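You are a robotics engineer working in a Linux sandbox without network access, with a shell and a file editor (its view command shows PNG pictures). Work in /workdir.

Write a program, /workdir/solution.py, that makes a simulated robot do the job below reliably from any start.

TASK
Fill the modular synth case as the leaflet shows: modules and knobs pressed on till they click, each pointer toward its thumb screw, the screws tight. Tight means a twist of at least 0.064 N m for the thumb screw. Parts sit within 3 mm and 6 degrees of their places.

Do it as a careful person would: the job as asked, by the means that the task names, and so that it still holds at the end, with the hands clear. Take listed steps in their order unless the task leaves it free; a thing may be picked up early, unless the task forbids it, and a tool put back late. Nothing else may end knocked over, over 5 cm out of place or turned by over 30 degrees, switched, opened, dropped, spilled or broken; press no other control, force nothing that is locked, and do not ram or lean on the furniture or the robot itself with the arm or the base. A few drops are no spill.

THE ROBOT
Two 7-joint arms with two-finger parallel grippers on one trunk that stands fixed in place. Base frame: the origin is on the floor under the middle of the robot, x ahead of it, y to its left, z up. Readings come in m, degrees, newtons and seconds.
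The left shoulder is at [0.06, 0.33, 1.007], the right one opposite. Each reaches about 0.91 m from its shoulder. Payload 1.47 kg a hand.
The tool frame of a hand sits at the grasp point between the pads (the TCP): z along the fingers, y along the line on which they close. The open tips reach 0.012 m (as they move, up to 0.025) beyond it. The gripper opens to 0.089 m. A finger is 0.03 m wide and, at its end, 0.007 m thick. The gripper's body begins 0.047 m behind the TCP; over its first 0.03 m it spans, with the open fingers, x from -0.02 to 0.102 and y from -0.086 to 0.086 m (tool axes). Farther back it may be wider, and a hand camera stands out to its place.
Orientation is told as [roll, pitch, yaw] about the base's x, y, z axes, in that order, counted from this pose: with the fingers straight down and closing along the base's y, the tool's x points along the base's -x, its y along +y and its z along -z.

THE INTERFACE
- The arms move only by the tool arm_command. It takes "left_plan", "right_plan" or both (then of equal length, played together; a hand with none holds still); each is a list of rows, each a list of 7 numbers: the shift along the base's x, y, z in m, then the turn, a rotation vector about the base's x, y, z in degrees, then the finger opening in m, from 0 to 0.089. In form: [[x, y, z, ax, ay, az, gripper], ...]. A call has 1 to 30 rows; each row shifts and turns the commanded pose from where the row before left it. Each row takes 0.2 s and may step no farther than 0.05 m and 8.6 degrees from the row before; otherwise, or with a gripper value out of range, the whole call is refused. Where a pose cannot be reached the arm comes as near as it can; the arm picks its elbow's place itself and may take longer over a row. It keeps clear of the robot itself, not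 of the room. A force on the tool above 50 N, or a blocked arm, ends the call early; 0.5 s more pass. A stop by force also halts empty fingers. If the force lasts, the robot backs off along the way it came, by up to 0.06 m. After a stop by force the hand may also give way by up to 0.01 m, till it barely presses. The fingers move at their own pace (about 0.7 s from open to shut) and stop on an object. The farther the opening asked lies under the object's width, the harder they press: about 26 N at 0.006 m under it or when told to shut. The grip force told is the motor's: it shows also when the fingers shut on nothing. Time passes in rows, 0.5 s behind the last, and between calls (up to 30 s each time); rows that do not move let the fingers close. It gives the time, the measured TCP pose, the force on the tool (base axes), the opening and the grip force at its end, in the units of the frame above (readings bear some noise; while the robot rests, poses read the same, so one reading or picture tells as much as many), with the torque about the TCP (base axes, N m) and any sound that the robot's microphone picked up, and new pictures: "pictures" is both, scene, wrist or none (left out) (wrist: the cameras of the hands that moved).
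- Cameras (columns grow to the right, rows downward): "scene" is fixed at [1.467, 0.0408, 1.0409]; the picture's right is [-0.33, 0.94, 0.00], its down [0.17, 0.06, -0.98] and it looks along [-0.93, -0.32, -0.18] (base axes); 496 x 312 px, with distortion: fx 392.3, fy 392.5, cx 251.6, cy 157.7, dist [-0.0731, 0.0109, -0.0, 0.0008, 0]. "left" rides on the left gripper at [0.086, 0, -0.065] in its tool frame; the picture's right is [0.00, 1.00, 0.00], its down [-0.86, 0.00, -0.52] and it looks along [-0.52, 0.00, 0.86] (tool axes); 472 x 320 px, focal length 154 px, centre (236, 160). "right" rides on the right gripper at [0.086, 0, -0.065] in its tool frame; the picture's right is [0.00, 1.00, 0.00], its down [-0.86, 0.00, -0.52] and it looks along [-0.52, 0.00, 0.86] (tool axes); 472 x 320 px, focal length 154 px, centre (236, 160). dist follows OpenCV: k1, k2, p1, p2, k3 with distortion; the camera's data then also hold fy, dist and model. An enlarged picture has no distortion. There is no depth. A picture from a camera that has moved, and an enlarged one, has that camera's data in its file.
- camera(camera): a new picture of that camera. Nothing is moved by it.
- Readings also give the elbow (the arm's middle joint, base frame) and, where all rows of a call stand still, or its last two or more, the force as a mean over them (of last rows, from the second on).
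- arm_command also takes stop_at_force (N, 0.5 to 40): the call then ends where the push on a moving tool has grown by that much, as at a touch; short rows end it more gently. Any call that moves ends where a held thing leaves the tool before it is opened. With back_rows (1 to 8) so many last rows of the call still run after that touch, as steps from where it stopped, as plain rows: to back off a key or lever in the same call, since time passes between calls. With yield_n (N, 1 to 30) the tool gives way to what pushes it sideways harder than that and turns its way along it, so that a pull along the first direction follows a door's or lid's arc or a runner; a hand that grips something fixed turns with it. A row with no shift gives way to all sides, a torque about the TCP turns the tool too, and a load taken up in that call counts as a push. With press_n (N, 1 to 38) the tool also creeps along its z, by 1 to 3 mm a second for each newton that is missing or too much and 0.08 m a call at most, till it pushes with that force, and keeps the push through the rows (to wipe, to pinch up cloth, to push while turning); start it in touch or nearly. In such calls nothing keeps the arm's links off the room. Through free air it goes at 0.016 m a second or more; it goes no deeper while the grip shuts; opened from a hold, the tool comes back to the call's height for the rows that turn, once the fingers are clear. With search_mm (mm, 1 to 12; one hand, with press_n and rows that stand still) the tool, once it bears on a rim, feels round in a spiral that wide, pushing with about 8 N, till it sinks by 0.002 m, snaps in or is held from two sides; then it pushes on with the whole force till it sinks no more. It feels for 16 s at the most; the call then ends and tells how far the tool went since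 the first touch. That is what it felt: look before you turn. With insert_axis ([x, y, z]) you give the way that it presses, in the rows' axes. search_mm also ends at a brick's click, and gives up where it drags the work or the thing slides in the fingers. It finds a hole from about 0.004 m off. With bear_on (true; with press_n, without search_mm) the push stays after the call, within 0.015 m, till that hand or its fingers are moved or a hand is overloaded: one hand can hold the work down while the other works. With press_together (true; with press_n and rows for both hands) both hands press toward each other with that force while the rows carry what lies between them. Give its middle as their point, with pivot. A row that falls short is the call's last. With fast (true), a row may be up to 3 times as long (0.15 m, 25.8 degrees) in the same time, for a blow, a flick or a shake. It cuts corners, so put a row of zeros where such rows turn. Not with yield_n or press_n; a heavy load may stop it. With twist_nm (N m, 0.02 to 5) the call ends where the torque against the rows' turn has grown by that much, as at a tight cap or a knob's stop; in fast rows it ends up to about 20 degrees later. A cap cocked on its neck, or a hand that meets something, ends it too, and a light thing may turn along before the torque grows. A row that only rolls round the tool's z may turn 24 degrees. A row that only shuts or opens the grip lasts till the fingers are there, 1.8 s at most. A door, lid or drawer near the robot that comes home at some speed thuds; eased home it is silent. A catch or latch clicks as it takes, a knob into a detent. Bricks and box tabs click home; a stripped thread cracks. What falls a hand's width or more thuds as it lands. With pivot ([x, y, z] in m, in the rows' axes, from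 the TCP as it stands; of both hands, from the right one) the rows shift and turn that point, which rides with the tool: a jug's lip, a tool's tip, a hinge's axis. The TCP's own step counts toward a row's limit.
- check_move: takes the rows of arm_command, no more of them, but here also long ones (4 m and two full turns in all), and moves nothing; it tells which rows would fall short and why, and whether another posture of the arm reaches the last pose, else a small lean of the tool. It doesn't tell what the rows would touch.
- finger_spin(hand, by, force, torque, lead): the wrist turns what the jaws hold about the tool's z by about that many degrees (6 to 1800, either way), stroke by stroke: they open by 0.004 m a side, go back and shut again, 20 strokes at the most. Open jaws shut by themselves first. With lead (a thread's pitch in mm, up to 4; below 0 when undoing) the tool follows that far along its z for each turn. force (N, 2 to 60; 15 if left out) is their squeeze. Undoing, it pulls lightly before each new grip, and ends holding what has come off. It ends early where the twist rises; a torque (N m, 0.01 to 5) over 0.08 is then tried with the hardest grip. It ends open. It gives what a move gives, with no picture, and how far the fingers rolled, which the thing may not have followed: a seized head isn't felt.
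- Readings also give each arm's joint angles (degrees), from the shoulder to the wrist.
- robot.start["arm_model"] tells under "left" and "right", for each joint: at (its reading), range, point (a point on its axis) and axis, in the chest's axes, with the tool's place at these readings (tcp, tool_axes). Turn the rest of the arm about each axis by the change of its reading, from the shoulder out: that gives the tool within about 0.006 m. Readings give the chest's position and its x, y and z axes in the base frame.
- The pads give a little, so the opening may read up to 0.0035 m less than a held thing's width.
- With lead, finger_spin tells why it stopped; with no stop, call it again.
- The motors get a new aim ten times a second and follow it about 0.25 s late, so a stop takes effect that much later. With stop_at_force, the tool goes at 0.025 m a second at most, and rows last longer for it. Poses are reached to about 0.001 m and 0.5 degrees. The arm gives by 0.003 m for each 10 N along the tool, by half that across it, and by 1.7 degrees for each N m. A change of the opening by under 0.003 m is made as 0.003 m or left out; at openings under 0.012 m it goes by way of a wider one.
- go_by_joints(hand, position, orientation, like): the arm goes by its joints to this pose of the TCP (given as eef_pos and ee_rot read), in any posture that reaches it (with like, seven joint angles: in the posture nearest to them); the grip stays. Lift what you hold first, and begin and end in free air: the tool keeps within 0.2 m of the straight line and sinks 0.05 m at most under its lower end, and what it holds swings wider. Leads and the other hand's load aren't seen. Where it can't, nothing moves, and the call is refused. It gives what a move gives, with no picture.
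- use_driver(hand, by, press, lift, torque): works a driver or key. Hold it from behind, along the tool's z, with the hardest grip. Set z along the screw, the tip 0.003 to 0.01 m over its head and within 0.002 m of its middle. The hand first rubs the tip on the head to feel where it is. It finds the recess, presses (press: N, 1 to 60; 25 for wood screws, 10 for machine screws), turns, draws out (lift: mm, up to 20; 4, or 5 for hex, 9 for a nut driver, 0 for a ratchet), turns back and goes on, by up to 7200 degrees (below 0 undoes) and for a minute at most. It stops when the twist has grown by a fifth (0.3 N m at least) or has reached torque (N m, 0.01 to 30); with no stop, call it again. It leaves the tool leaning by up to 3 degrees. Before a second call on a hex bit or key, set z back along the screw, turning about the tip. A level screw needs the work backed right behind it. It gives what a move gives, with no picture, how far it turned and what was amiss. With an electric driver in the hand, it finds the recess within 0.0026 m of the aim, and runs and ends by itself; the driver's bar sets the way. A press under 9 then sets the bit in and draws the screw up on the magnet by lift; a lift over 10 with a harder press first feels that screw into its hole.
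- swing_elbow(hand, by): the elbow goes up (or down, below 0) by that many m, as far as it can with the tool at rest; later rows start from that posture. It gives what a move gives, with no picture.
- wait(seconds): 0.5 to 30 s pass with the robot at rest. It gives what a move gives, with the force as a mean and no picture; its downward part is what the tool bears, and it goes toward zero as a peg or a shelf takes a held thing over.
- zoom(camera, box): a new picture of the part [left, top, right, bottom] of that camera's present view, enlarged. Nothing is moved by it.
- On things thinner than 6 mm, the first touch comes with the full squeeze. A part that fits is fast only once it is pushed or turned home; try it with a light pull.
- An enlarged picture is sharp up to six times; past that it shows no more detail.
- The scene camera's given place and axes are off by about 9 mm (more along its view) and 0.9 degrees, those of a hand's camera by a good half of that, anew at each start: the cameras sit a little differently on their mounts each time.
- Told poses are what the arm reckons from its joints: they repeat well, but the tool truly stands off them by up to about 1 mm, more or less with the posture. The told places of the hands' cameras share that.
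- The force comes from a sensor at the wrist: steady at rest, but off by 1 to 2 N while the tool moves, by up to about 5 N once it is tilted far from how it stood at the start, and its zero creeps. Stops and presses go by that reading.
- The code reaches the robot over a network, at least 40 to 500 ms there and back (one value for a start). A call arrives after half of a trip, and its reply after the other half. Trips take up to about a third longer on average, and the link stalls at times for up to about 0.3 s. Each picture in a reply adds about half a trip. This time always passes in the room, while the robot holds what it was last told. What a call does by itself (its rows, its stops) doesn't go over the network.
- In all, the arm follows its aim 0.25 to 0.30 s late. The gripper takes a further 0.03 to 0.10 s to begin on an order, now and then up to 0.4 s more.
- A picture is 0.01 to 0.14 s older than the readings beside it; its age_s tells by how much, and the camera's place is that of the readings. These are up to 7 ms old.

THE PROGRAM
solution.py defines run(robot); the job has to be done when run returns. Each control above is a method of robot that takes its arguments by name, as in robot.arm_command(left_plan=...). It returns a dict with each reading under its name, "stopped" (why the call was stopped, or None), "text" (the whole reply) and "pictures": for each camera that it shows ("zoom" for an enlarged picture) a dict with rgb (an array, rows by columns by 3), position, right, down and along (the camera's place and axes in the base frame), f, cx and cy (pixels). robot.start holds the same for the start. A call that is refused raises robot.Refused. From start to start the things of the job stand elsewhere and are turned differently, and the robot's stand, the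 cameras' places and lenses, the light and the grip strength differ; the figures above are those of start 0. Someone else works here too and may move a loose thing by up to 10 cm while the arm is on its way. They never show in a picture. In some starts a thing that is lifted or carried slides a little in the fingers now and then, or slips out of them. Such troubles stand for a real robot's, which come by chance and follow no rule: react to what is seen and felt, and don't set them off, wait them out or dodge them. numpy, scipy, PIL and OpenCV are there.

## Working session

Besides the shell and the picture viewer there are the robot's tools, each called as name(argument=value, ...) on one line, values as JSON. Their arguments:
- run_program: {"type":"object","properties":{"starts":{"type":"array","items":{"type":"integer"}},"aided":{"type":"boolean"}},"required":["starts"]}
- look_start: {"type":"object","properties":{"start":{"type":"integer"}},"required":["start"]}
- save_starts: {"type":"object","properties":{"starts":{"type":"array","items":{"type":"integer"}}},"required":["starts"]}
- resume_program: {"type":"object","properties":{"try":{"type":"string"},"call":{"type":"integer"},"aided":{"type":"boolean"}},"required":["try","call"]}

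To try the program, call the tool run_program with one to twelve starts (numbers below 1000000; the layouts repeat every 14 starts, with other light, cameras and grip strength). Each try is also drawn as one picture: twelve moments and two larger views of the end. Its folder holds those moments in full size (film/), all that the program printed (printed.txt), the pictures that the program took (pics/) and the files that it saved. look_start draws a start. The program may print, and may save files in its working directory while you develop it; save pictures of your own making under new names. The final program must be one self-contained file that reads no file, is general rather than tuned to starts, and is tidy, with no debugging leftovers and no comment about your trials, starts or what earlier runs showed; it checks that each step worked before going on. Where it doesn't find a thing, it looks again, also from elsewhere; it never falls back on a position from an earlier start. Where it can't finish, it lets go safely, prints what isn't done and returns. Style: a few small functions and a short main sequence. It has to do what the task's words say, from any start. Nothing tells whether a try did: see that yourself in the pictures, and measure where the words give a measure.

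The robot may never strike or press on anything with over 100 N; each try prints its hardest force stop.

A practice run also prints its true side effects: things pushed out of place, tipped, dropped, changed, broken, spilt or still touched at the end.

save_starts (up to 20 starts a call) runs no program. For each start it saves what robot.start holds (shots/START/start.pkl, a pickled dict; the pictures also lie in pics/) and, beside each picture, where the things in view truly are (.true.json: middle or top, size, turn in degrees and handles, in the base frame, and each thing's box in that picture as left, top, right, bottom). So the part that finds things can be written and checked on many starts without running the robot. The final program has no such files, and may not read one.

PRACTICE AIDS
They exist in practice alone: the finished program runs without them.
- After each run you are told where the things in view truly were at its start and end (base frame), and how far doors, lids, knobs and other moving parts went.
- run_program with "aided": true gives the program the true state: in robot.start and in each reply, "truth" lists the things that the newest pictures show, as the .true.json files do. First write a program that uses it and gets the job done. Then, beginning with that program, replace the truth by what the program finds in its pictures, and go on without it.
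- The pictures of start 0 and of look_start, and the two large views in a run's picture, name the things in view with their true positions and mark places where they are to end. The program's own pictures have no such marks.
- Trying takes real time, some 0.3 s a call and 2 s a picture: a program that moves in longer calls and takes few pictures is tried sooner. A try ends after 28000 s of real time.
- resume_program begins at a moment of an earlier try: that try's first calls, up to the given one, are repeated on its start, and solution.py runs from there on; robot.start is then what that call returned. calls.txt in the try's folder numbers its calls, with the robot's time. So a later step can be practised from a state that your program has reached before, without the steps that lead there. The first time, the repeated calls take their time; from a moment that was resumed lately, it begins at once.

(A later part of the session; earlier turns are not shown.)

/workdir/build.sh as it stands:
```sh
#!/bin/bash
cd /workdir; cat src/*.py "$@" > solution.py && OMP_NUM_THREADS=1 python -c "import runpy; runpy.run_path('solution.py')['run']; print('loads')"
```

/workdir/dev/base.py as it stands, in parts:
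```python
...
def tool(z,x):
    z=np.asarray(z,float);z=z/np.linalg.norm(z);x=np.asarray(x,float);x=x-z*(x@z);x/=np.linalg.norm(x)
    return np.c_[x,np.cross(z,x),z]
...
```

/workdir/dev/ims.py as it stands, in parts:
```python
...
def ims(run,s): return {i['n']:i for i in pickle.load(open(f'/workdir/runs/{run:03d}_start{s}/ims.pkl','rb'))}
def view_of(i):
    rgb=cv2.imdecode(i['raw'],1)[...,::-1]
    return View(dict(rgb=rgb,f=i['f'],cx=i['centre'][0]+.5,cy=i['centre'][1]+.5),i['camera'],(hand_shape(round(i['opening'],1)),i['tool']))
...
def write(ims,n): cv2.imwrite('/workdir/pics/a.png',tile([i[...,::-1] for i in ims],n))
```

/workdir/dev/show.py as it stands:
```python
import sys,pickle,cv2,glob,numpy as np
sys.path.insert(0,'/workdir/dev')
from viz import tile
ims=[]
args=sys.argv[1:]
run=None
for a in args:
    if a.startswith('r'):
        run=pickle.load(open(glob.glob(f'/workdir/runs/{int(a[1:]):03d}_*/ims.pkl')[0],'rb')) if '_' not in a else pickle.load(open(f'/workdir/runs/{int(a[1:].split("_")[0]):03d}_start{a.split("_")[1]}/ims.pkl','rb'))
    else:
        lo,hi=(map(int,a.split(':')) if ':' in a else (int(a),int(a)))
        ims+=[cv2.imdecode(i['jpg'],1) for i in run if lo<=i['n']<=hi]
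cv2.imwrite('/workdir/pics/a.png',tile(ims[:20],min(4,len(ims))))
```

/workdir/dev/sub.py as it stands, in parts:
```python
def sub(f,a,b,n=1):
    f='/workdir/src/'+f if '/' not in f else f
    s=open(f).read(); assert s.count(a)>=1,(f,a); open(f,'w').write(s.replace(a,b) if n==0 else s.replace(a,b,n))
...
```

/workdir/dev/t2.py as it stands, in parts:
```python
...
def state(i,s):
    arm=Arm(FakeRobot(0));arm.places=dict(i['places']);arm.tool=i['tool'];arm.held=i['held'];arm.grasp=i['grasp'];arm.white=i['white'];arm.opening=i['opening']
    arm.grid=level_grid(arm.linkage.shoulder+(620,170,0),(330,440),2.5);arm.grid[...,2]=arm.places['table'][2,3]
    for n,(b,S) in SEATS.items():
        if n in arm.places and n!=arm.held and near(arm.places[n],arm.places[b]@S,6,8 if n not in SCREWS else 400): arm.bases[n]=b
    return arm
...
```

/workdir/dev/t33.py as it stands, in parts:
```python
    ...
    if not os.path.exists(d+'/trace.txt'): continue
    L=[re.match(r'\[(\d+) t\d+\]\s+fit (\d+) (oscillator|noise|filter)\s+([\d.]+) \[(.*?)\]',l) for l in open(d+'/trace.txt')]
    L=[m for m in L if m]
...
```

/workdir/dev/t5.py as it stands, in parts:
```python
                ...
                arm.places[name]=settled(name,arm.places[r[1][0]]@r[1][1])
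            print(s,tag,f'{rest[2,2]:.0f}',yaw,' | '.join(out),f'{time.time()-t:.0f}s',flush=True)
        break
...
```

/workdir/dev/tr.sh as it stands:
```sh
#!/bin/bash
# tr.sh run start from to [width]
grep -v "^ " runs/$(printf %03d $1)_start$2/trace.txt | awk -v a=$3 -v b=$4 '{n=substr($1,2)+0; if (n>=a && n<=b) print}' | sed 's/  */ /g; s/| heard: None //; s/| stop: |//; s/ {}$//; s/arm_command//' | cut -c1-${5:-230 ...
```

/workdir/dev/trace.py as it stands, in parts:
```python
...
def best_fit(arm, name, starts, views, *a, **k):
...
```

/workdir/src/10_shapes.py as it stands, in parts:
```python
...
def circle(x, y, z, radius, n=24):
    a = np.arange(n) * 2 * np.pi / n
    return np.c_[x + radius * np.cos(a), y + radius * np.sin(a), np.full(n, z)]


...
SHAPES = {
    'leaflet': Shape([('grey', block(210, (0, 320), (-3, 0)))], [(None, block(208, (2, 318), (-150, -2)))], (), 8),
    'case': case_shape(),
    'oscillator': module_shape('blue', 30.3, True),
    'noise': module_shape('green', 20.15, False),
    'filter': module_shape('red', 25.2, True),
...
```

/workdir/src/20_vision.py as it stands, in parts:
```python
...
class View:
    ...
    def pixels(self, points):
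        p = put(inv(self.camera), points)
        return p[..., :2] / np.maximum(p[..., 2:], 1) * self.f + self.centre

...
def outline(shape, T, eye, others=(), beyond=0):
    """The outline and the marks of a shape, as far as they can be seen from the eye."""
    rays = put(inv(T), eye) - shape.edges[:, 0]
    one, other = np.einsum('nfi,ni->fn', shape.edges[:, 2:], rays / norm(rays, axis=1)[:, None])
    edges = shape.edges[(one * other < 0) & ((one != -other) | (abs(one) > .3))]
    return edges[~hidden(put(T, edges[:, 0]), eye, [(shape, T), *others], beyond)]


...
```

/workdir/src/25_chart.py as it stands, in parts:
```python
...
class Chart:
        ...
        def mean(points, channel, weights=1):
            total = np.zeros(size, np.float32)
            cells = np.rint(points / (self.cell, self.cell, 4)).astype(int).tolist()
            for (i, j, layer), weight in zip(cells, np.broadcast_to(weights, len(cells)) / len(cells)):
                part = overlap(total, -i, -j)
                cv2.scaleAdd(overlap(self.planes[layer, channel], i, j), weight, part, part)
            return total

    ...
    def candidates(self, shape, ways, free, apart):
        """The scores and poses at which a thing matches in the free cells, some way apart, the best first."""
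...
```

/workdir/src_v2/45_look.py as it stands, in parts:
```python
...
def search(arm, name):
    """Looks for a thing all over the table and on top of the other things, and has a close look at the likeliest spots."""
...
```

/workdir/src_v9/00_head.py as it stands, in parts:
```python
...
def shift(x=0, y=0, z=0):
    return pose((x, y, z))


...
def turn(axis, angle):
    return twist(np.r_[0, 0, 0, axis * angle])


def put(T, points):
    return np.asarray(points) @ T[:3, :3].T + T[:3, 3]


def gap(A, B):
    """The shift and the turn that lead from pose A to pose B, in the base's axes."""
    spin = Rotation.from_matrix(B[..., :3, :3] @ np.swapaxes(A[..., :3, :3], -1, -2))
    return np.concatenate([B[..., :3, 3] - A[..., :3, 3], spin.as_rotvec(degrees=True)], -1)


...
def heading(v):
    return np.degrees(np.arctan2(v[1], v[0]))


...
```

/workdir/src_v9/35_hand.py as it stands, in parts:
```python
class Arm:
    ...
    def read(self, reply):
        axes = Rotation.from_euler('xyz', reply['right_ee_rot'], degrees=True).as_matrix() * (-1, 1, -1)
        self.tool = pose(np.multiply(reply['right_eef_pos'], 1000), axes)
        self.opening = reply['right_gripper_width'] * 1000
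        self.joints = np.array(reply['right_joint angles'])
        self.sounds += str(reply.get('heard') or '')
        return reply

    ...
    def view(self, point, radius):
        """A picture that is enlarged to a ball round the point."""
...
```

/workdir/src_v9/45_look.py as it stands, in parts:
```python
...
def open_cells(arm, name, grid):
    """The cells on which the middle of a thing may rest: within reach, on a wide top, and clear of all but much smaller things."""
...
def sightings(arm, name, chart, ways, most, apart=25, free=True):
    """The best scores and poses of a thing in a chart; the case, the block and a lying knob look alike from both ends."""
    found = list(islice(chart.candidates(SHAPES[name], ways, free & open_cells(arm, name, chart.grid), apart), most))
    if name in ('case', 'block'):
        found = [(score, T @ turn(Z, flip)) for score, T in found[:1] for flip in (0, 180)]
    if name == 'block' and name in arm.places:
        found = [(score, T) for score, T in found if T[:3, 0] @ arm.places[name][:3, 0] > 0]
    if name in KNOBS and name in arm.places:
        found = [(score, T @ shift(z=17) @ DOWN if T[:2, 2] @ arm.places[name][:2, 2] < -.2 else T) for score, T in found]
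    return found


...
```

```bash
cd /workdir && python - <<'EOF'
import sys; sys.path.insert(0,'/workdir/dev')
from sub import *
sub('45_look.py','''    """The best scores and poses of a thing in a chart; the case, the block and a lying knob look alike from both ends."""
    found = list(islice(chart.candidates(SHAPES[name], ways, free & open_cells(arm, name, chart.grid), apart), most))
''','''    """The best scores and poses of a thing in a chart. The leaflet faces the work; some things look alike from both ends."""
    found = chart.candidates(SHAPES[name], ways, free & open_cells(arm, name, chart.grid), apart)
    if name == 'leaflet':
        found = ((score, T) for score, T in found if put(inv(T), chart.grid.mean((0, 1)))[2] > 0)
    found = list(islice(found, most))
''')
EOF
./build.sh; dev/tr.sh 45 626 160 250 200 | grep -v -E "yield_n|let_go"; grep "screw 3" runs/045_start626/trace.txt | head -24 | cut -c1-120
```

```text
loads
[160 t274] fit 110 filter 0.99 [ 460.7 -285. 754.5] d [-19.4 -25. 0.3 -0. -0. -1.5]
[160 t274] plan filter w12 c0.75 t0@-68 > t0@-51 case [ 743.2 -238.2 796.9] True 43.6s
[168 t296] fit 111 filter 0.81 [ 459.8 -284.7 754.5] d [-0.9 0.3 0.1 -0. -0. -0. ]
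[179 t313] fit 112 filter held 0.37 [ 763.9 -235.4 839.6] d [ 0.9 -2.8 -0.1 -3.4 -1.4 -0.5]
[179 t313] !! TROUBLE the filter does not sit well in the fingers
[179 t313] recover q [ 4. 52. 6. 54. -5. 74. -97.]
[188 t329] *  {'stop_at_force': 3} | stop: stopped in row 15 : touch F [0.9, -0.5, -1.9] T [0.1, 0.09, 0.01] p [0.4626, -0.2654, 0.8121] w 0.0119 q [15.4, 3.9, -6.1, 141.3, 0.2, 34.7, 15.1]
[191 t333] plug_in filter q [ 15. 0. -6. 140. -0. 39. 16.]
[191 t333] locate case q [ 15. 0. -6. 140. -0. 39. 16.]
[195 t337] fit 113 case 0.91 [ 748.5 -183.8 750.3] d [-0.1 0.1 -0.4 0. 0. -0. ]
[195 t337] locate filter q [ 14. 24. -2. 103. 1. 38. -0.]
[200 t345] fit 114 filter 0.31 [ 461.3 -285.7 777.9] d [ 0.7 -0.3 -0. -0. 0. 5.2]
[206 t354] SWING [ 30. -16. -23. 143. -14. 51. -19.] [ 6. -15. 0. 144. -5. 50. -26.] dev 3.0 room 75.0 leaf 154.0
[206 t356] * go_by_joints {} | stop: F [0.7, -0.8, -1.1] T [0.11, 0.08, 0.02] p [0.4343, -0.2994, 0.9063] w 0.0213 q [7.1, -14.8, -0.4, 143.4, -5.7, 49.8, -25.7]
[209 t359] fit 115 filter 0.21 [ 460.9 -285.2 777.9] d [ 0.3 0.3 0. -0. 0. -0.8]
[209 t359] fit 116 filter 0.87 [ 406. -277.5 754.2] d [-54.6 8. -23.7 0.5 0.3 -6.1]
[209 t359] plan filter w26 c0.75 t0@139 > t0@-51 case [ 743. -238.1 795.5] True 1.2s
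[222 t393] fit 117 filter 0.89 [ 406.4 -277.2 754.3] d [ 0.4 0.3 0.1 -0. -0. 0. ]
[233 t410] SWING [ -3. 54. 21. 57. -18. 72. -0.] [ 8. 52. -0. 56. 0. 71. -8.] dev 5.0 room 10.0 leaf 196.0
[233 t411] * go_by_joints {} | stop: F [0.7, -0.4, -1.6] T [0.06, 0.12, 0.02] p [0.7429, -0.2378, 0.8623] w 0.0259 q [7.5, 52.1, 0.3, 56.6, -0.5, 71.2, -7.8]
[234 t411] fit 118 filter held 0.80 [ 761.6 -232.7 827.6] d [-0.6 -0.2 -1.5 -0.6 1.8 0.2]
[238 t416] fit 119 case 0.78 [ 747.9 -183.8 750.5] d [-0.5 -0. 0.2 -0. -0. -0.1]
[239 t416] fit 120 filter held 0.86 [ 761.8 -232.2 810. ] d [ 0. -0. 0. 0.2 0.1 -0. ]
[241 t420] *  {'stop_at_force': 3} | stop: stopped in row 11 : touch F [1.6, -0.1, -5.1] T [0.1, 0.0, 0.03] p [0.7416, -0.2384, 0.8029] w 0.0259 q [7.0, 52.7, 0.8, 65.8, -0.2, 59.4, -8.1]
[242 t423] *  {'stop_at_force': 25} | stop: stopped in row 9 : touch | heard: snap F [-0.5, -0.4, -1.4] T [0.03, -0.04, 0.07] p [0.7428, -0.2381, 0.7953] w 0.0259 q [7.1, 53.5, 0.8, 65.9, -0.3, 58.3, 
[245 t426] sits_well filter q [ 7. 52. 1. 65. -0. 62. -8.]
[245 t426] locate case q [ 7. 52. 1. 65. -0. 62. -8.]
[249 t431] fit 121 case 0.91 [ 748.6 -183.8 750.7] d [0.7 0.1 0.2 0. 0. 0. ]
[249 t431] locate filter q [ 12. 24. 1. 103. -1. 38. 1.]
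[62 t117] locate screw 3 q [-1. 34. -0. 96. -0. 34.  0.]
[66 t123]   fit 92 screw 3  0.88 [ 416.1 -295.   736.4] d [ 1.1  0.   0.2 -0.   0.  57. ]
[251 t434] stand screw 3 q [  8.  27.  -1. 101.   1.  38.  -0.]
[256 t441] locate screw 3 q [ 20.  -3. -14. 144. -25.  33.  76.]
[259 t444]   fit 124 screw 3  0.37 [ 400.7 -304.3  738.8] d [-15.4  -9.4   2.4  73.8 -53.1 -24.5]
[267 t457]   fit 125 screw 3  0.41 [ 440.9 -279.6  736.3] d [ 24.8  15.3  -0.2   0.    0.  113.4]
[291 t500]   fit 126 screw 3  0.14 [ 471.  -545.4  738.8] d [ 1.  -0.4  0.  -0.   0.   0.3]
[296 t507]   fit 127 screw 3  0.38 [ 479.5 -535.7  736.2] d [ 9.5  9.3 -2.6 30.  85.   9.9]
[304 t520]   fit 128 screw 3  0.36 [ 950.  -481.9  738.8] d [ -5.    3.1  -0.    0.    0.  -13. ]
[309 t527]   fit 129 screw 3  0.30 [ 955.9 -483.   738.8] d [ 0.9  2.   0.  -0.   0.  -0.2]
[314 t534]   fit 130 screw 3  0.49 [ 825.7 -252.4  775.8] d [   0.6    2.6   -2.6   -3.3  114.6 -111. ]
[319 t542]   fit 131 screw 3  0.38 [ 824.4 -262.8  775.9] d [ -0.7  -7.8  -2.6 -71.3 -76.7  90.6]
[323 t548]   fit 132 screw 3  0.47 [ 721.8 -293.6  775.9] d [  4.2 -11.1  -2.6  -7.9 -91.3  32.5]
[328 t555]   fit 133 screw 3  0.49 [ 717.5 -282.4  775.9] d [ -0.1   0.1  -2.6 -70.5 -59.5 -37.7]
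[332 t561]   fit 134 screw 3  0.40 [778.8 -84.4 775.9] d [  1.3   0.6  -2.6 -86.4  41.4  59.9]
[337 t569]   fit 135 screw 3  0.39 [776.8 -82.6 775.9] d [ -0.7   2.5  -2.6 -87.6  39.8  61.6]
[337 t569] !! TROUBLE the screw 3 was not found
[341 t575] stand screw 3 q [  2.  41.  20.  75. -16.  51. -55.]
[348 t585] locate screw 3 q [ 11.  -3.  -5. 144. -24.  33.  76.]
[351 t589]   fit 137 screw 3  0.39 [ 400.8 -304.2  738.8] d [-15.4  -9.2   2.4  73.6 -53.4 -24.8]
[359 t601]   fit 138 screw 3  0.42 [ 441.  -279.7  736.3] d [ 24.9  15.2  -0.2   0.    0.  113.2]
[386 t646]   fit 139 screw 3  0.11 [ 465.  -565.   738.8] d [-0.  -0.  -0.  -0.   0.  -0.1]
[392 t655]   fit 140 screw 3  0.26 [ 473.4 -541.6  736.2] d [  8.3  23.4  -2.6 -87.5 -39.9 -61.5]
[396 t662]   fit 141 screw 3  0.18 [ 472.2 -540.3  738.8] d [-0.4 -0.3  0.  -0.   0.  -0.4]
```

```bash
cd /workdir && python dev/show.py r45_626 110:112 114:115 117:118; dev/tr.sh 45 626 100 160 200 | grep -v -E "yield_n|let_go" | tail -12
```

```text
[142 t249] locate case q [ -5. 65. 12. 45. 22. 80. -110.]
[150 t260] fit 107 case 0.92 [ 748.6 -184.1 750.8] d [ 0.7 -1. 0.3 0. 0. 0. ]
[150 t260] locate noise q [ 28. 25. -18. 102. 12. 39. -8.]
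[152 t263] fit 108 noise 0.97 [ 749.7 -188.4 762.7] d [-0.2 0.6 -0. 0. -0. 0.6]
[152 t263] plug_in filter q [ 27. 27. -18. 102. 12. 38. -8.]
[152 t263] locate case q [ 27. 27. -18. 102. 12. 38. -8.]
[154 t265] SWING [ 30. 25. -20. 102. 13. 39. -9.] [ 12. 24. 0. 103. 0. 38. -0.] dev 4.0 room 82.0 leaf 224.0
[154 t266] * go_by_joints {} | stop: F [0.8, -0.4, -1.2] T [0.06, 0.05, 0.03] p [0.6715, -0.2008, 0.8917] w 0.0213 q [12.0, 24.0, 0.0, 102.8, -0.4, 38.2, 0.3]
[155 t266] fit 109 case 0.92 [ 748.6 -183.9 750.7] d [-0. 0.2 -0.1 -0. -0. 0.1]
[155 t266] locate filter q [ 12. 24. 0. 103. -0. 38. 0.]
[160 t274] fit 110 filter 0.99 [ 460.7 -285. 754.5] d [-19.4 -25. 0.3 -0. -0. -1.5]
[160 t274] plan filter w12 c0.75 t0@-68 > t0@-51 case [ 743.2 -238.2 796.9] True 43.6s
```

View /workdir/pics/a.png

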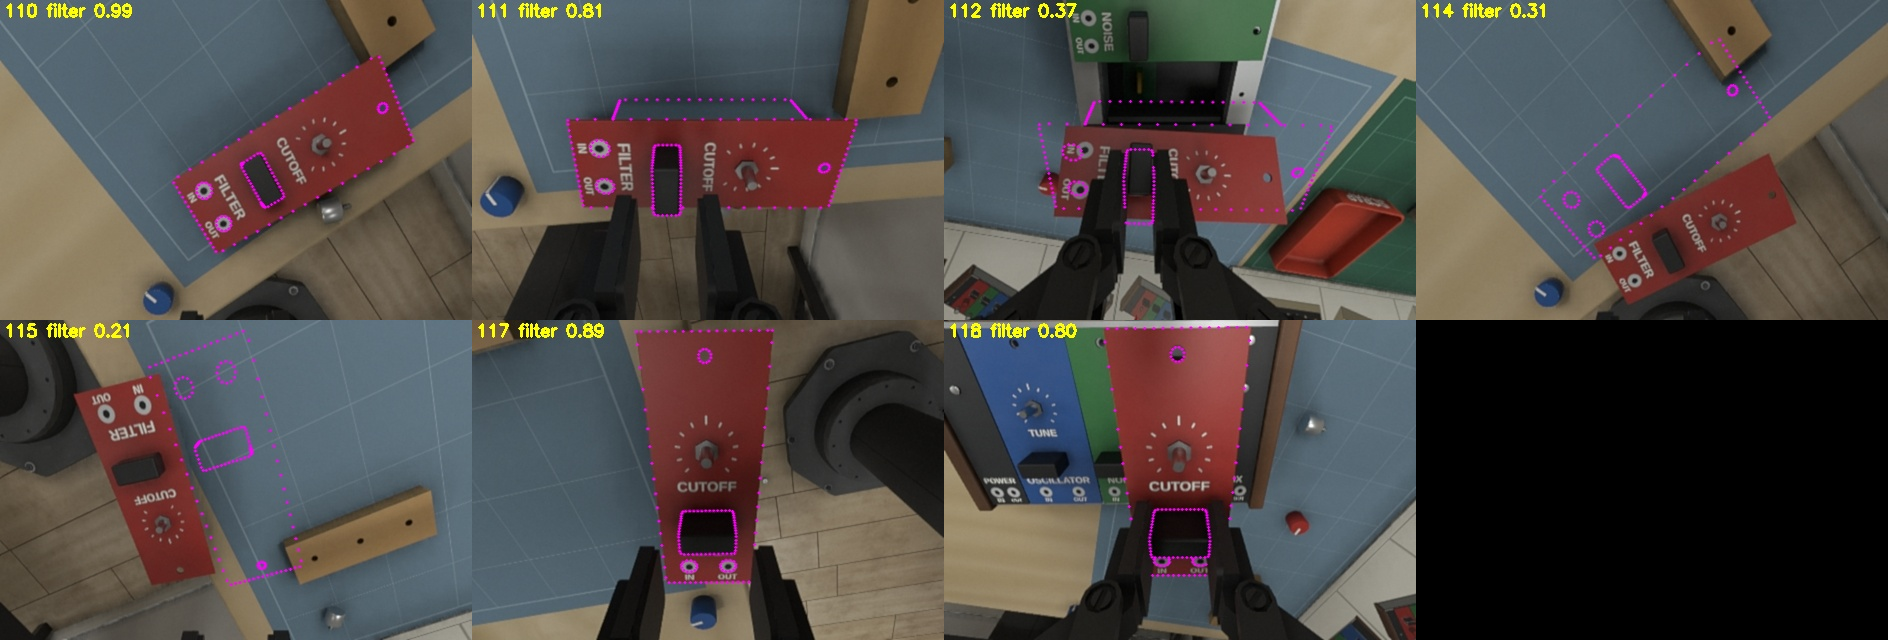

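```bash
cd /workdir && grep -l "not sit well in" runs/0[34]*/trace.txt | while read f; do grep -B1 "not sit well in" $f | grep fit | sed "s|^|$(echo $f | cut -d/ -f2) |" | sed 's/  */ /g' | cut -c1-120; done; cat dev/ims.py; cat > dev/t45.py <<'EOF'
from t2 import *
import time,re
out=[]
for f in sorted(glob.glob('/workdir/runs/0[34]*/trace.txt')):
    L=open(f).read().split('\n');run,s=map(int,re.findall(r'\d+',f))
    for k,l in enumerate(L):
        if 'not sit well in' in l and run>=32:
            n=int(re.search(r'fit (\d+)',L[k-1]).group(1));a=ims(run,s)[n];arm=state(a,0);view=view_of(a)
            shape,T=SHAPES[arm.held],arm.tool@inv(arm.grasp);pads=arm.tool@shift(z=18)
            t=time.time();res=[]
            for sag,swing in product((0,6,12),range(-60,61,10)):
                spread = (3, .3, 3, 1.5, 8, 3)
                P,sh=best_fit(arm,arm.held,[shift(z=-sag)@pads@turn(Y,swing)@inv(pads)@T],[view],spread,turn(Z,heading(pads[:3,1])-90))
                res.append((sh,sag,swing,P))
            res.sort(key=lambda r:-r[0]);sh,sag,swing,P=res[0]
            print(run,s,n,arm.held,round(a['opening'],1),round(a['share'],2),[(round(r[0],2),r[1],r[2]) for r in res[:4]],gap(inv(pads)@T,inv(pads)@P).round(),f'{time.time()-t:.0f}s')
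            im=np.ascontiguousarray(view.rgb.astype(np.uint8))
            for u,w in view.pixels(put(P,outline(shape,P,view.camera[:3,3],[view.hand])[:,0])): cv2.circle(im,(int(u),int(w)),1,(255,0,255),-1)
            cv2.putText(im,f'{run} {s} {sh:.2f}',(4,16),0,.55,(255,255,0),2);out.append(im)
write(out,4)
EOF
cd dev;  OMP_NUM_THREADS=1 python t45.py
```

```text
032_start116 [641 t1566] fit 180 red knob held 0.39 [ 697.9 -164.5 807.9] d [-0.2 -0.2 -5.1 -5. 10.4 11.4]
033_start201 [581 t1312] fit 175 blue knob held 0.23 [ 705.6 -169.4 812.3] d [-0.1 0. 0.4 0. 0.1 0.4]
034_start311 [615 t1403] fit 179 blue knob held 0.45 [ 615.2 -106.2 809.6] d [ 0. 0. -3.3 0.2 0.1 0.3]
040_start408 [240 t427] fit 123 noise held 0.43 [ 876.3 -152.4 808.5] d [ 0.3 0.3 -2.7 -1.8 0.3 0.3]
041_start409 [161 t288] fit 110 noise held 0.49 [ 554.3 -178.6 780.5] d [-4.2 2.5 0.2 -1.7 -3.2 -1.2]
045_start618 [146 t269] fit 109 noise held 0.43 [ 769. -122.2 811.8] d [-1.2 0.1 1.8 -1. -7.3 0.6]
045_start620 [1241 t2599] fit 250 red knob held 0.42 [468.1 -0.2 762.9] d [-0.7 1.3 -2.8 10.2 5.7 -0.1]
045_start626 [179 t313] fit 112 filter held 0.37 [ 763.9 -235.4 839.6] d [ 0.9 -2.8 -0.1 -3.4 -1.4 -0.5]
from data import *
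def ims(run,s): return {i['n']:i for i in pickle.load(open(f'/workdir/runs/{run:03d}_start{s}/ims.pkl','rb'))}
def view_of(i):
    rgb=cv2.imdecode(i['raw'],1)[...,::-1]
    return View(dict(rgb=rgb,f=i['f'],cx=i['centre'][0]+.5,cy=i['centre'][1]+.5),i['camera'],(hand_shape(round(i['opening'],1)),i['tool']))
def crop(v,P,half=110,k=3,gamma=.7,sets=()):
    im=overlay(v,sets,k,gamma);u,w=((v.pixels(P)+.5)*k).astype(int)
    im=np.pad(im,((half*k,)*2,(half*k,)*2,(0,0)))
    return im[w:w+2*half*k,u:u+2*half*k]
def write(ims,n): cv2.imwrite('/workdir/pics/a.png',tile([i[...,::-1] for i in ims],n))
32 116 180 red knob 16.8 0.39 [(np.float32(0.44), 12, -10), (np.float32(0.43), 6, -30), (np.float32(0.43), 12, -20), (np.float32(0.42), 12, -60)] [ -3.  -0.  12.  -0. -14.  -0.] 0s
33 201 175 blue knob 16.8 0.23 [(np.float32(0.3), 12, -40), (np.float32(0.3), 12, 30), (np.float32(0.3), 12, -30), (np.float32(0.29), 0, -20)] [ -8.  -0.  10.   0. -41.  -0.] 0s
34 311 179 blue knob 16.6 0.45 [(np.float32(0.51), 0, 40), (np.float32(0.51), 6, -20), (np.float32(0.5), 6, -40), (np.float32(0.48), 0, 0)] [ 7. -0. -1.  0. 36. -0.] 0s
40 408 123 noise 12.4 0.43 [(np.float32(0.52), 0, 60), (np.float32(0.52), 0, 50), (np.float32(0.51), 0, 10), (np.float32(0.49), 0, 20)] [ 18.   0. -45.  -0.  60.   1.] 1s
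41 409 110 noise 12.0 0.49 [(np.float32(0.88), 0, -40), (np.float32(0.88), 0, -30), (np.float32(0.54), 0, -20), (np.float32(0.54), 6, 0)] [-20.   0.  20.  -1. -27.   0.] 1s
45 618 109 noise 12.0 0.43 [(np.float32(0.54), 12, -30), (np.float32(0.52), 12, 40), (np.float32(0.5), 12, -50), (np.float32(0.49), 12, 30)] [-20.   0.  15.  -0. -35.   0.] 1s
45 620 250 red knob 19.5 0.42 [(np.float32(0.56), 0, 50), (np.float32(0.54), 12, 60), (np.float32(0.53), 0, -50), (np.float32(0.52), 0, 30)] [10. -0.  8.  0. 52.  0.] 0s
45 626 112 filter 11.9 0.37 [(np.float32(0.5), 6, -30), (np.float32(0.49), 12, -60), (np.float32(0.49), 12, -50), (np.float32(0.48), 0, 10)] [-22.   1.   1.  -2. -28.   1.] 1s
```

View /workdir/pics/a.png

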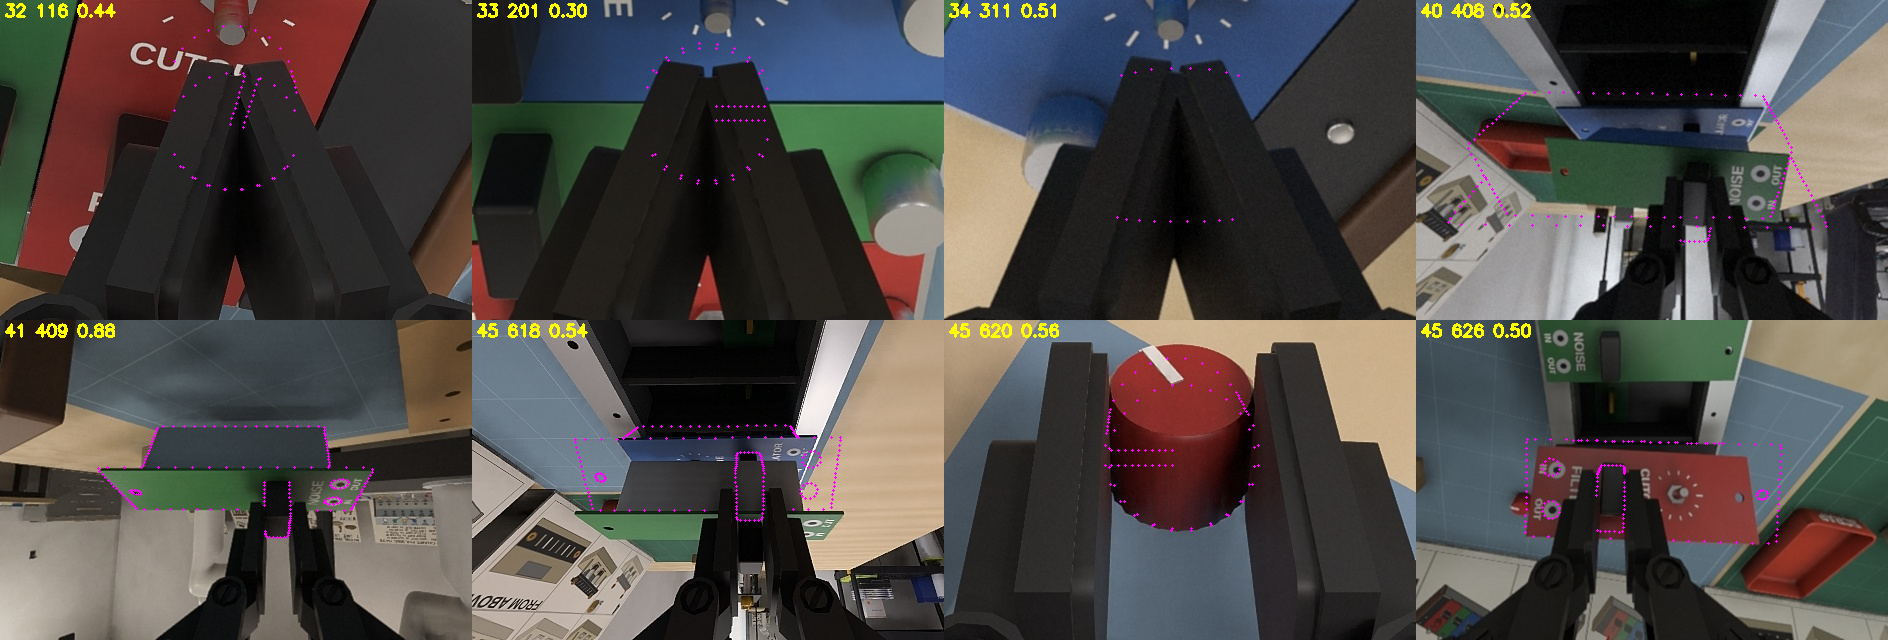

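```bash
cd /workdir && cat runs/04[2-5]*/trace.txt runs/03[34]*/trace.txt | grep " held " | sed 's/.*fit [0-9]* //; s/ [123] held/ held/; s/blue knob/knob/; s/red knob/knob/' | awk '{k=$1; b=int($3*20)/20; c[k" "b]++} END{for(x in c) print x, c[x]}' | sort | awk '{if($1!=p){printf "\n%s: ",$1;p=$1}; printf "%s:%s ",$2,$3}'; echo; grep -H " held 0.[56]" runs/04[2-5]*/trace.txt runs/03[34]*/trace.txt | grep -E "held 0\.(5|6[0-4])" | sed 's/  */ /g; s/runs.//; s/.trace.txt//' | cut -c1-130 | head -40
```

```text
[1007: 0:1 
[101: 0:1 
[1022: 0:1 
[1026: 0:1 
[1084: 0:2 
[115: 0:2 
[1159: 0:2 
[1224: 0:2 
[123: 0:1 
[127: 0:1 
[128: 0:1 
[130: 0:2 
[133: 0:1 
[148: 0:1 
[150: 0:1 
[152: 0:1 
[155: 0:1 
[156: 0:1 
[158: 0:1 
[161: 0:1 
[163: 0:1 
[164: 0:1 
[167: 0:2 
[169: 0:1 
[170: 0:1 
[171: 0:2 
[175: 0:1 
[184: 0:1 
[192: 0:1 
[196: 0:2 
[198: 0:3 
[205: 0:1 
[206: 0:1 
[208: 0:2 
[209: 0:1 
[210: 0:1 
[211: 0:1 
[231: 0:1 
[247: 0:2 
[248: 0:2 
[251: 0:2 
[252: 0:1 
[255: 0:2 
[265: 0:2 
[293: 0:1 
[294: 0:2 
[366: 0:2 
[378: 0:2 
[420: 0:2 
[421: 0:1 
[487: 0:1 
[494: 0:1 
[495: 0:1 
[512: 0:1 
[523: 0:1 
[526: 0:1 
[537: 0:1 
[538: 0:2 
[542: 0:2 
[555: 0:1 
[559: 0:1 
[580: 0:1 
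[582: 0:1 
[588: 0:1 
[604: 0:1 
[622: 0:1 
[642: 0:1 
[644: 0:1 
[661: 0:1 
[684: 0:1 
[690: 0:1 
[742: 0:1 
[77: 0:2 
[772: 0:1 
[781: 0:1 
[80: 0:2 
[828: 0:1 
[84: 0:1 
[841: 0:1 
[88: 0:4 
[89: 0:1 
[90: 0:4 
[91: 0:3 
[93: 0:3 
[933: 0:1 
[935: 0:1 
[95: 0:1 
[966: 0:2 
filter: 0.35:1 0.8:10 0.85:52 0.9:58 0.95:20 
knob: 0.2:1 0.4:1 0.45:1 0.5:1 0.55:2 0.6:1 0.65:4 0.7:11 0.75:10 0.8:23 0.85:43 0.9:109 0.95:77 1:7 
noise: 0.4:1 0.7:1 0.75:2 0.8:20 0.85:65 0.9:87 0.95:18 
oscillator: 0.7:1 0.75:1 0.8:18 0.85:47 0.9:53 0.95:20 
screw: 0.55:3 0.6:2 0.65:2 0.7:2 0.75:6 0.8:22 0.85:341 0.9:400 0.95:119 
042_start511:[571 t1305] fit 177 red knob held 0.55 [ 704.2 -278.8 811.9] d [ 0.1 -0.1 -0.1 -4.4 -6.5 0.4]
042_start511:[576 t1309] fit 179 red knob held 0.56 [ 704.7 -279. 799.5] d [-0.2 0.2 -3.9 7. 9.9 -0.1]
042_start517:[300 t555] fit 132 screw 2 held 0.63 [528.4 -61. 764. ] d [ 0.1 0.1 0.4 5.7 -9.9 -0.3]
043_start526:[332 t706] fit 134 screw 1 held 0.61 [528.4 -61.5 762.1] d [-1. -0.4 -0.4 4.6 -7.5 -0.6]
043_start529:[765 t1821] fit 193 blue knob held 0.64 [ 558. -121.8 764.1] d [-0.1 -0.3 -2.2 -1.1 -0. -0.3]
043_start529:[871 t2001] fit 207 red knob held 0.50 [ 668.4 -263.9 809.9] d [-0. -0.1 -2.8 -0. 0.6 0.1]
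044_start608:[428 t833] fit 141 screw 2 held 0.58 [527. -60.7 760.7] d [-1.7 0. -1.3 -0. -9.2 0.5]
033_start202:[195 t374] fit 123 screw 1 held 0.55 [526.6 -62.6 762.4] d [-2.2 -1.2 0.5 -3.4 5.9 -0. ]
034_start307:[414 t712] fit 157 screw 3 held 0.55 [528. -60.9 761.4] d [ -0.3 -0.2 -0.7 7.1 -12.3 0.1]
```

```bash
cd /workdir && wc -l src/*.py && cat build.sh && cat src/00_head.py src/10_shapes.py
```

```text
   65 src/00_head.py
  171 src/10_shapes.py
  108 src/20_vision.py
  118 src/25_chart.py
   61 src/30_arm.py
  171 src/35_hand.py
  180 src/40_plan.py
  241 src/45_look.py
  270 src/50_skills.py
   88 src/60_main.py
 1473 total
#!/bin/bash
cd /workdir; cat src/*.py "$@" > solution.py && OMP_NUM_THREADS=1 python -c "import runpy; runpy.run_path('solution.py')['run']; print('loads')"
"""Fills the modular synth case with the right arm. Lengths are in mm, angles in degrees."""
from contextlib import suppress
from functools import cache
from itertools import islice, product

import cv2
import numpy as np
from numpy.linalg import inv, norm
from scipy.ndimage import gaussian_filter1d, maximum_filter1d
from scipy.spatial import ConvexHull
from scipy.spatial.transform import Rotation


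class Trouble(Exception):
    """A step did not work."""


# ---------------------------------------------------------------- poses

X, Y, Z = np.eye(3)
DOWN = np.diag([1., -1, -1, 1])


def pose(point=(0, 0, 0), axes=np.eye(3)):
    T = np.eye(4)
    T[:3, :3], T[:3, 3] = axes, point
    return T


def shift(x=0, y=0, z=0):
    return pose((x, y, z))


def twist(v):
    return pose(v[:3], Rotation.from_rotvec(v[3:], degrees=True).as_matrix())


def turn(axis, angle):
    return twist(np.r_[0, 0, 0, axis * angle])


def put(T, points):
    return np.asarray(points) @ T[:3, :3].T + T[:3, 3]


def gap(A, B):
    """The shift and the turn that lead from pose A to pose B, in the base's axes."""
    spin = Rotation.from_matrix(B[..., :3, :3] @ np.swapaxes(A[..., :3, :3], -1, -2))
    return np.concatenate([B[..., :3, 3] - A[..., :3, 3], spin.as_rotvec(degrees=True)], -1)


def near(A, B, distance, angle):
    d = gap(A, B)
    return norm(d[:3]) < distance and norm(d[3:]) < angle


def heading(v):
    return np.degrees(np.arctan2(v[1], v[0]))


def lean(azimuth, tilt, roll=0):
    """Tool axes with the fingers tilted from straight down toward the azimuth."""
    return turn(Z, azimuth) @ turn(Y, -tilt) @ turn(Z, roll) @ DOWN


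# ---------------------------------------------------------------- shapes

def block(x, y, z, bevel=0):
    """Corners of a box; a single number is a half size about zero."""
    spans = np.array([(-s, s) if np.isscalar(s) else s for s in (x, y, z)], float)
    corners = np.array(list(product(*spans)))
    inward = np.sign(spans.mean(1) - corners) * bevel
    return np.vstack([corners + inward * (1 - axis) for axis in np.eye(3)])


def circle(x, y, z, radius, n=24):
    a = np.arange(n) * 2 * np.pi / n
    return np.c_[x + radius * np.cos(a), y + radius * np.sin(a), np.full(n, z)]


def lathe(*profile, y=0):
    return np.vstack([circle(0, y, z, radius, 24 if radius > 4 else 12) for radius, z in profile])


def line(a, b, step=3, faces=(Z, -Z)):
    """Edge samples: place, direction and the normals of the two faces that meet there."""
    a, b = np.array(a, float), np.array(b, float)
    n = max(1, round(norm(b - a) / step))
    places = a + (np.arange(n)[:, None] + .5) / n * (b - a)
    return np.stack([places, *(np.tile(v, (n, 1)) for v in ((b - a) / norm(b - a), *faces))], 1)


def loop(points, step=3):
    return np.vstack([line(a, b, step) for a, b in zip(points, np.roll(points, 1, 0))])


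class Shape:
    """Convex solids (colour, corners), with the edges of the sharp ones and with the marks that are printed on them."""

    def __init__(self, sharp, blunt=(), marks=(), step=3, most=99):
        self.colours, hulls = zip(*((colour, ConvexHull(corners)) for colour, corners in (*sharp, *blunt)))
        self.planes = [np.unique(h.equations.round(6), axis=0) for h in hulls]
        self.frames = np.array([pose((h.max_bound + h.min_bound) / 2) for h in hulls])
        self.halves = np.array([(h.max_bound - h.min_bound) / 2 for h in hulls])
        self.corners = np.vstack([h.points[h.vertices] for h in hulls])
        self.middle = (self.corners.max(0) + self.corners.min(0)) / 2
        self.radius = norm(self.corners - self.middle, axis=1).max()
        edges = [np.zeros((0, 4, 3)), *marks]
        for hull in hulls[:len(sharp)]:
            normals = hull.equations[:, :3]
            for (i, k), j in np.ndenumerate(hull.neighbors):
                if i < j and normals[i] @ normals[j] < .9999:
                    a, b = hull.points[np.delete(hull.simplices[i], k)]
                    edges.append(line(a, b, max(step, norm(b - a) / most), normals[[i, j]]))
        self.edges = np.vstack(edges)

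    def crossings(self, starts, ends):
        """Where the lines from the starts (0) to the ends (1) enter and leave each solid."""
        spans = []
        for planes in self.planes:
            outside = starts @ planes[:, :3].T + planes[:, 3] + .15
            rate = (ends - starts) @ planes[:, :3].T + 1e-9
            spans.append([np.where(rate < 0, -outside / rate, -np.inf).max(1), np.where(rate > 0, -outside / rate, np.inf).min(1)])
        return np.swapaxes(spans, 0, 1)


def case_shape():
    marks = [loop(circle(x, SCREW_Y, 38, 1.65, 12)) for x in BAYS.values()]
    for s in (1, -1):
        marks += [line((-72, s * y, 38), (72, s * y, 38), 4) for y in (48.6, 66.7)]
        marks += [loop(circle(s * x, -51.3, 40.2, 4.65, 12)) for x in (85, 98.2)]
        marks += [line((s * 76.4, y - 7, 40), (s * 76.4, y + 7, 40)) for y in (57, -57)]
    cheeks = [('brown', block(x, 69, (0, 44), 1)) for x in ((-119, -107), (107, 119))]
    walls = [('grey', block(107, y, (0, 37.2))) for y in ((-66.7, -48.5), (48.5, 66.7))]
    walls += [('black', block(x, 64.2, (0, 40))) for x in ((-107, -76.4), (76.4, 107))]
    walls += [(None, block((x - 2, x + 2), 48.5, (0, 34))) for x in DIVIDERS] + [(None, block(107, 60, (0, 8)))]
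    return Shape(cheeks, walls, marks, 4)


def module_shape(colour, half, shaft):
    sharp = [('grey', block(half - 2.6, 45.5, (.15, 30))), (colour, block(half, 64.25, (30, 31.7))),
             ('black', block(13, (-26, -14), (31, 51.7), .9))]
    marks = [loop(circle(0, SCREW_Y, 31.7, 2.5, 12))]
    marks += [loop(circle(s * half * .44, -51.3, 31.8, 4.65, 12)) for s in (1, -1)]
    return Shape(sharp, [('grey', lathe((3, 32), (3, 46), y=SHAFT_Y))] * shaft, marks, 2, 16)


def knob_shape(colour):
    marks = [line((x, .8, 17.1), (x, 9.2, 17.1), .8) for x in (-.95, .95)] + [loop(circle(0, 0, 17, 9.2)), loop(circle(0, 0, 0, 3.2))]
    return Shape([(colour, lathe((9.8, 0), (9.8, 16), (9.2, 17)))], [('grey', block(1, (0, 9.2), (16, 17.2)))], marks, 2)


def finger_shape(x, y, z, radius):
    """A flat piece of a finger, its end at z with rounded corners."""
    rim = np.vstack([circle(s * (x - radius), z - radius, 0, radius, 16) for s in (1, -1)])[:, :2]
    return np.array([(u, v, w) for (u, w), v in product([*rim, (x, z - 38), (-x, z - 38)], y)])


def finger_tip(opening):
    """How far the finger tips reach beyond the TCP."""
    return np.sqrt(55 ** 2 - (opening / 2 - 9) ** 2) - 29.7


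@cache
def hand_shape(opening):
    y, z = opening / 2, finger_tip(opening)
    sharp, blunt = [], [block(26, 52, (-80, -46)), block(38, 52, (-150, -80)), block((-60, -30), 18, (-119, -80))]
    for side in ((1, 1, 1), (1, -1, 1)):
        sharp += [side * finger_shape(half, (y + a, y + b), z - back, r) for half, a, b, back, r in FINGER]
        blunt += [side * block(15, (y + 2, y + 20), (z - 66, z - 38)), side * block(8, (y + 15, y + 43), (z - 88, z - 46))]
    return Shape([('black', s) for s in sharp], [('black', s) for s in blunt], (), 1)


FINGER = [(14.6, 0, 1.5, 1, 3), (16, 1.5, 6.9, 0, 4), (8.5, 6.9, 12.9, 7.5, 7)]
WIDEST, GAPE, SPIN_REACH = 88, 9, 712
POSTURE_LIMITS = (-90, -40, -25, 30, -125, -35, -180), (90, 180, 25, 180, 125, 180, 180)
MIDDLE_POSTURE = np.array([25, 10, 0, 100, 0, 70])
SCREW_Y, SHAFT_Y, DIVIDERS = 56, 18, (-15.24, 25.4)
BAYS = {'oscillator': -45.72, 'noise': 5.08, 'filter': 50.8}
KNOBS = {'blue knob': 'oscillator', 'red knob': 'filter'}
SCREWS = ('screw 1', 'screw 2', 'screw 3')
LOOSE = ('case', *BAYS, 'block', *KNOBS, *SCREWS)
SEATS = {**{name: ('case', shift(x, 0, 8)) for name, x in BAYS.items()},
         **{name: (module, shift(0, SCREW_Y, 31.7)) for name, module in zip(SCREWS, BAYS)},
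         **{name: (module, shift(0, SHAFT_Y, 34.5)) for name, module in KNOBS.items()}}
SCREW = [('grey', lathe((7.3, 0), (7.9, .7), (7.9, 12.3), (7.3, 13))), ('steel', lathe((.9, -8), (1.9, -6.6), (1.9, 0)))]
SHAPES = {
    'leaflet': Shape([('grey', block(210, (0, 320), (-3, 0)))], [(None, block(208, (2, 318), (-150, -2)))], (), 8),
    'case': case_shape(),
    'oscillator': module_shape('blue', 30.3, True),
    'noise': module_shape('green', 20.15, False),
    'filter': module_shape('red', 25.2, True),
    'block': Shape([('brown', block(54, 18, (0, 16)))], (), [loop(circle(x, 0, 16, 2.6, 12)) for x in (-36, 0, 36)]),
    **{name: knob_shape(name.split()[0]) for name in KNOBS},
    **dict.fromkeys(SCREWS, Shape(SCREW, (), [loop(circle(0, 0, z, 7.25), .5) for z in (-.1, 13)], 1)),
    'fence': Shape([], [(None, block((-2000, 0), (0, 320), (-150, 0)))]),
    'wall': Shape([], [(None, block(2000, (193, 700), 2000))]),
    'table': Shape([], [(None, block(2000, 2000, (-500, -3)))]),
}
WRIST = Shape([], [(None, block(*spans)) for spans in (((70, 110), 22, (-100, -60)), ((30, 95), 10, (-150, -90)),
                                                       (44, 44, (-230, -150)), (50, 50, (-295, -230)))])


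def separation(frames, halves, things):
    """The least gap between the things (shape, pose) and each set of boxes (frames, half sizes); below zero they overlap."""
    if len(frames) > 200:
        return np.concatenate([separation(part, halves, things) for part in np.array_split(frames, 2)])
    others = inv(np.vstack([T @ shape.frames for shape, T in things]))
    sizes = np.vstack([shape.halves for shape, _ in things])
    middles = np.tensordot(frames[..., 3], others[:, :3], (-1, -1))
    gaps = norm(np.maximum(abs(middles) - sizes, 0), axis=-1) - norm(halves, axis=1)[:, None]
    i, j, k = np.nonzero(gaps < 20)
    R = others[k, :3, :3] @ frames[i, j, :3, :3]
    own = R.transpose(0, 2, 1)
    axes = np.concatenate([0 * own + np.eye(3), own, np.cross(np.eye(3)[:, None], own[:, None]).reshape(-1, 9, 3)], 1)
    spans = abs(axes @ middles[i, j, k, :, None]) - abs(axes) @ sizes[k, :, None] - abs(axes @ R) @ halves[j, :, None]
    lengths = norm(axes, axis=2)
    gaps[i, j, k] = np.where(lengths > .05, spans[..., 0] / (lengths + 1e-9), -99).max(1)
    return gaps.min((1, 2))


def resting(shape, T):
    """The pose of a shape that is turned so and touches a level top under its middle."""
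    return shift(*-put(T, shape.middle)[:2], -put(T, shape.corners)[:, 2].min()) @ T


def rests(name, teetering=False):
    """The ways in which a thing can rest on a level top, the usual one first; also those from which it tips into one of them."""
    if name == 'leaflet':
        return [turn(X, 56)]
    tilts = {**dict.fromkeys(SCREWS, [90, 180, 115 * teetering]), **dict.fromkeys(KNOBS, [0, 90, 180] + teetering * [25, 115]),
             **dict.fromkeys(BAYS, [0, 85, -85])}
    pitches = (name in BAYS) * ([-166 if name == 'noise' else -171] + teetering * [52, -52])
    return [resting(SHAPES[name], T) for T in (*(turn(Y, a) for a in tilts.get(name, [0])), *(turn(X, a) for a in pitches))]
```

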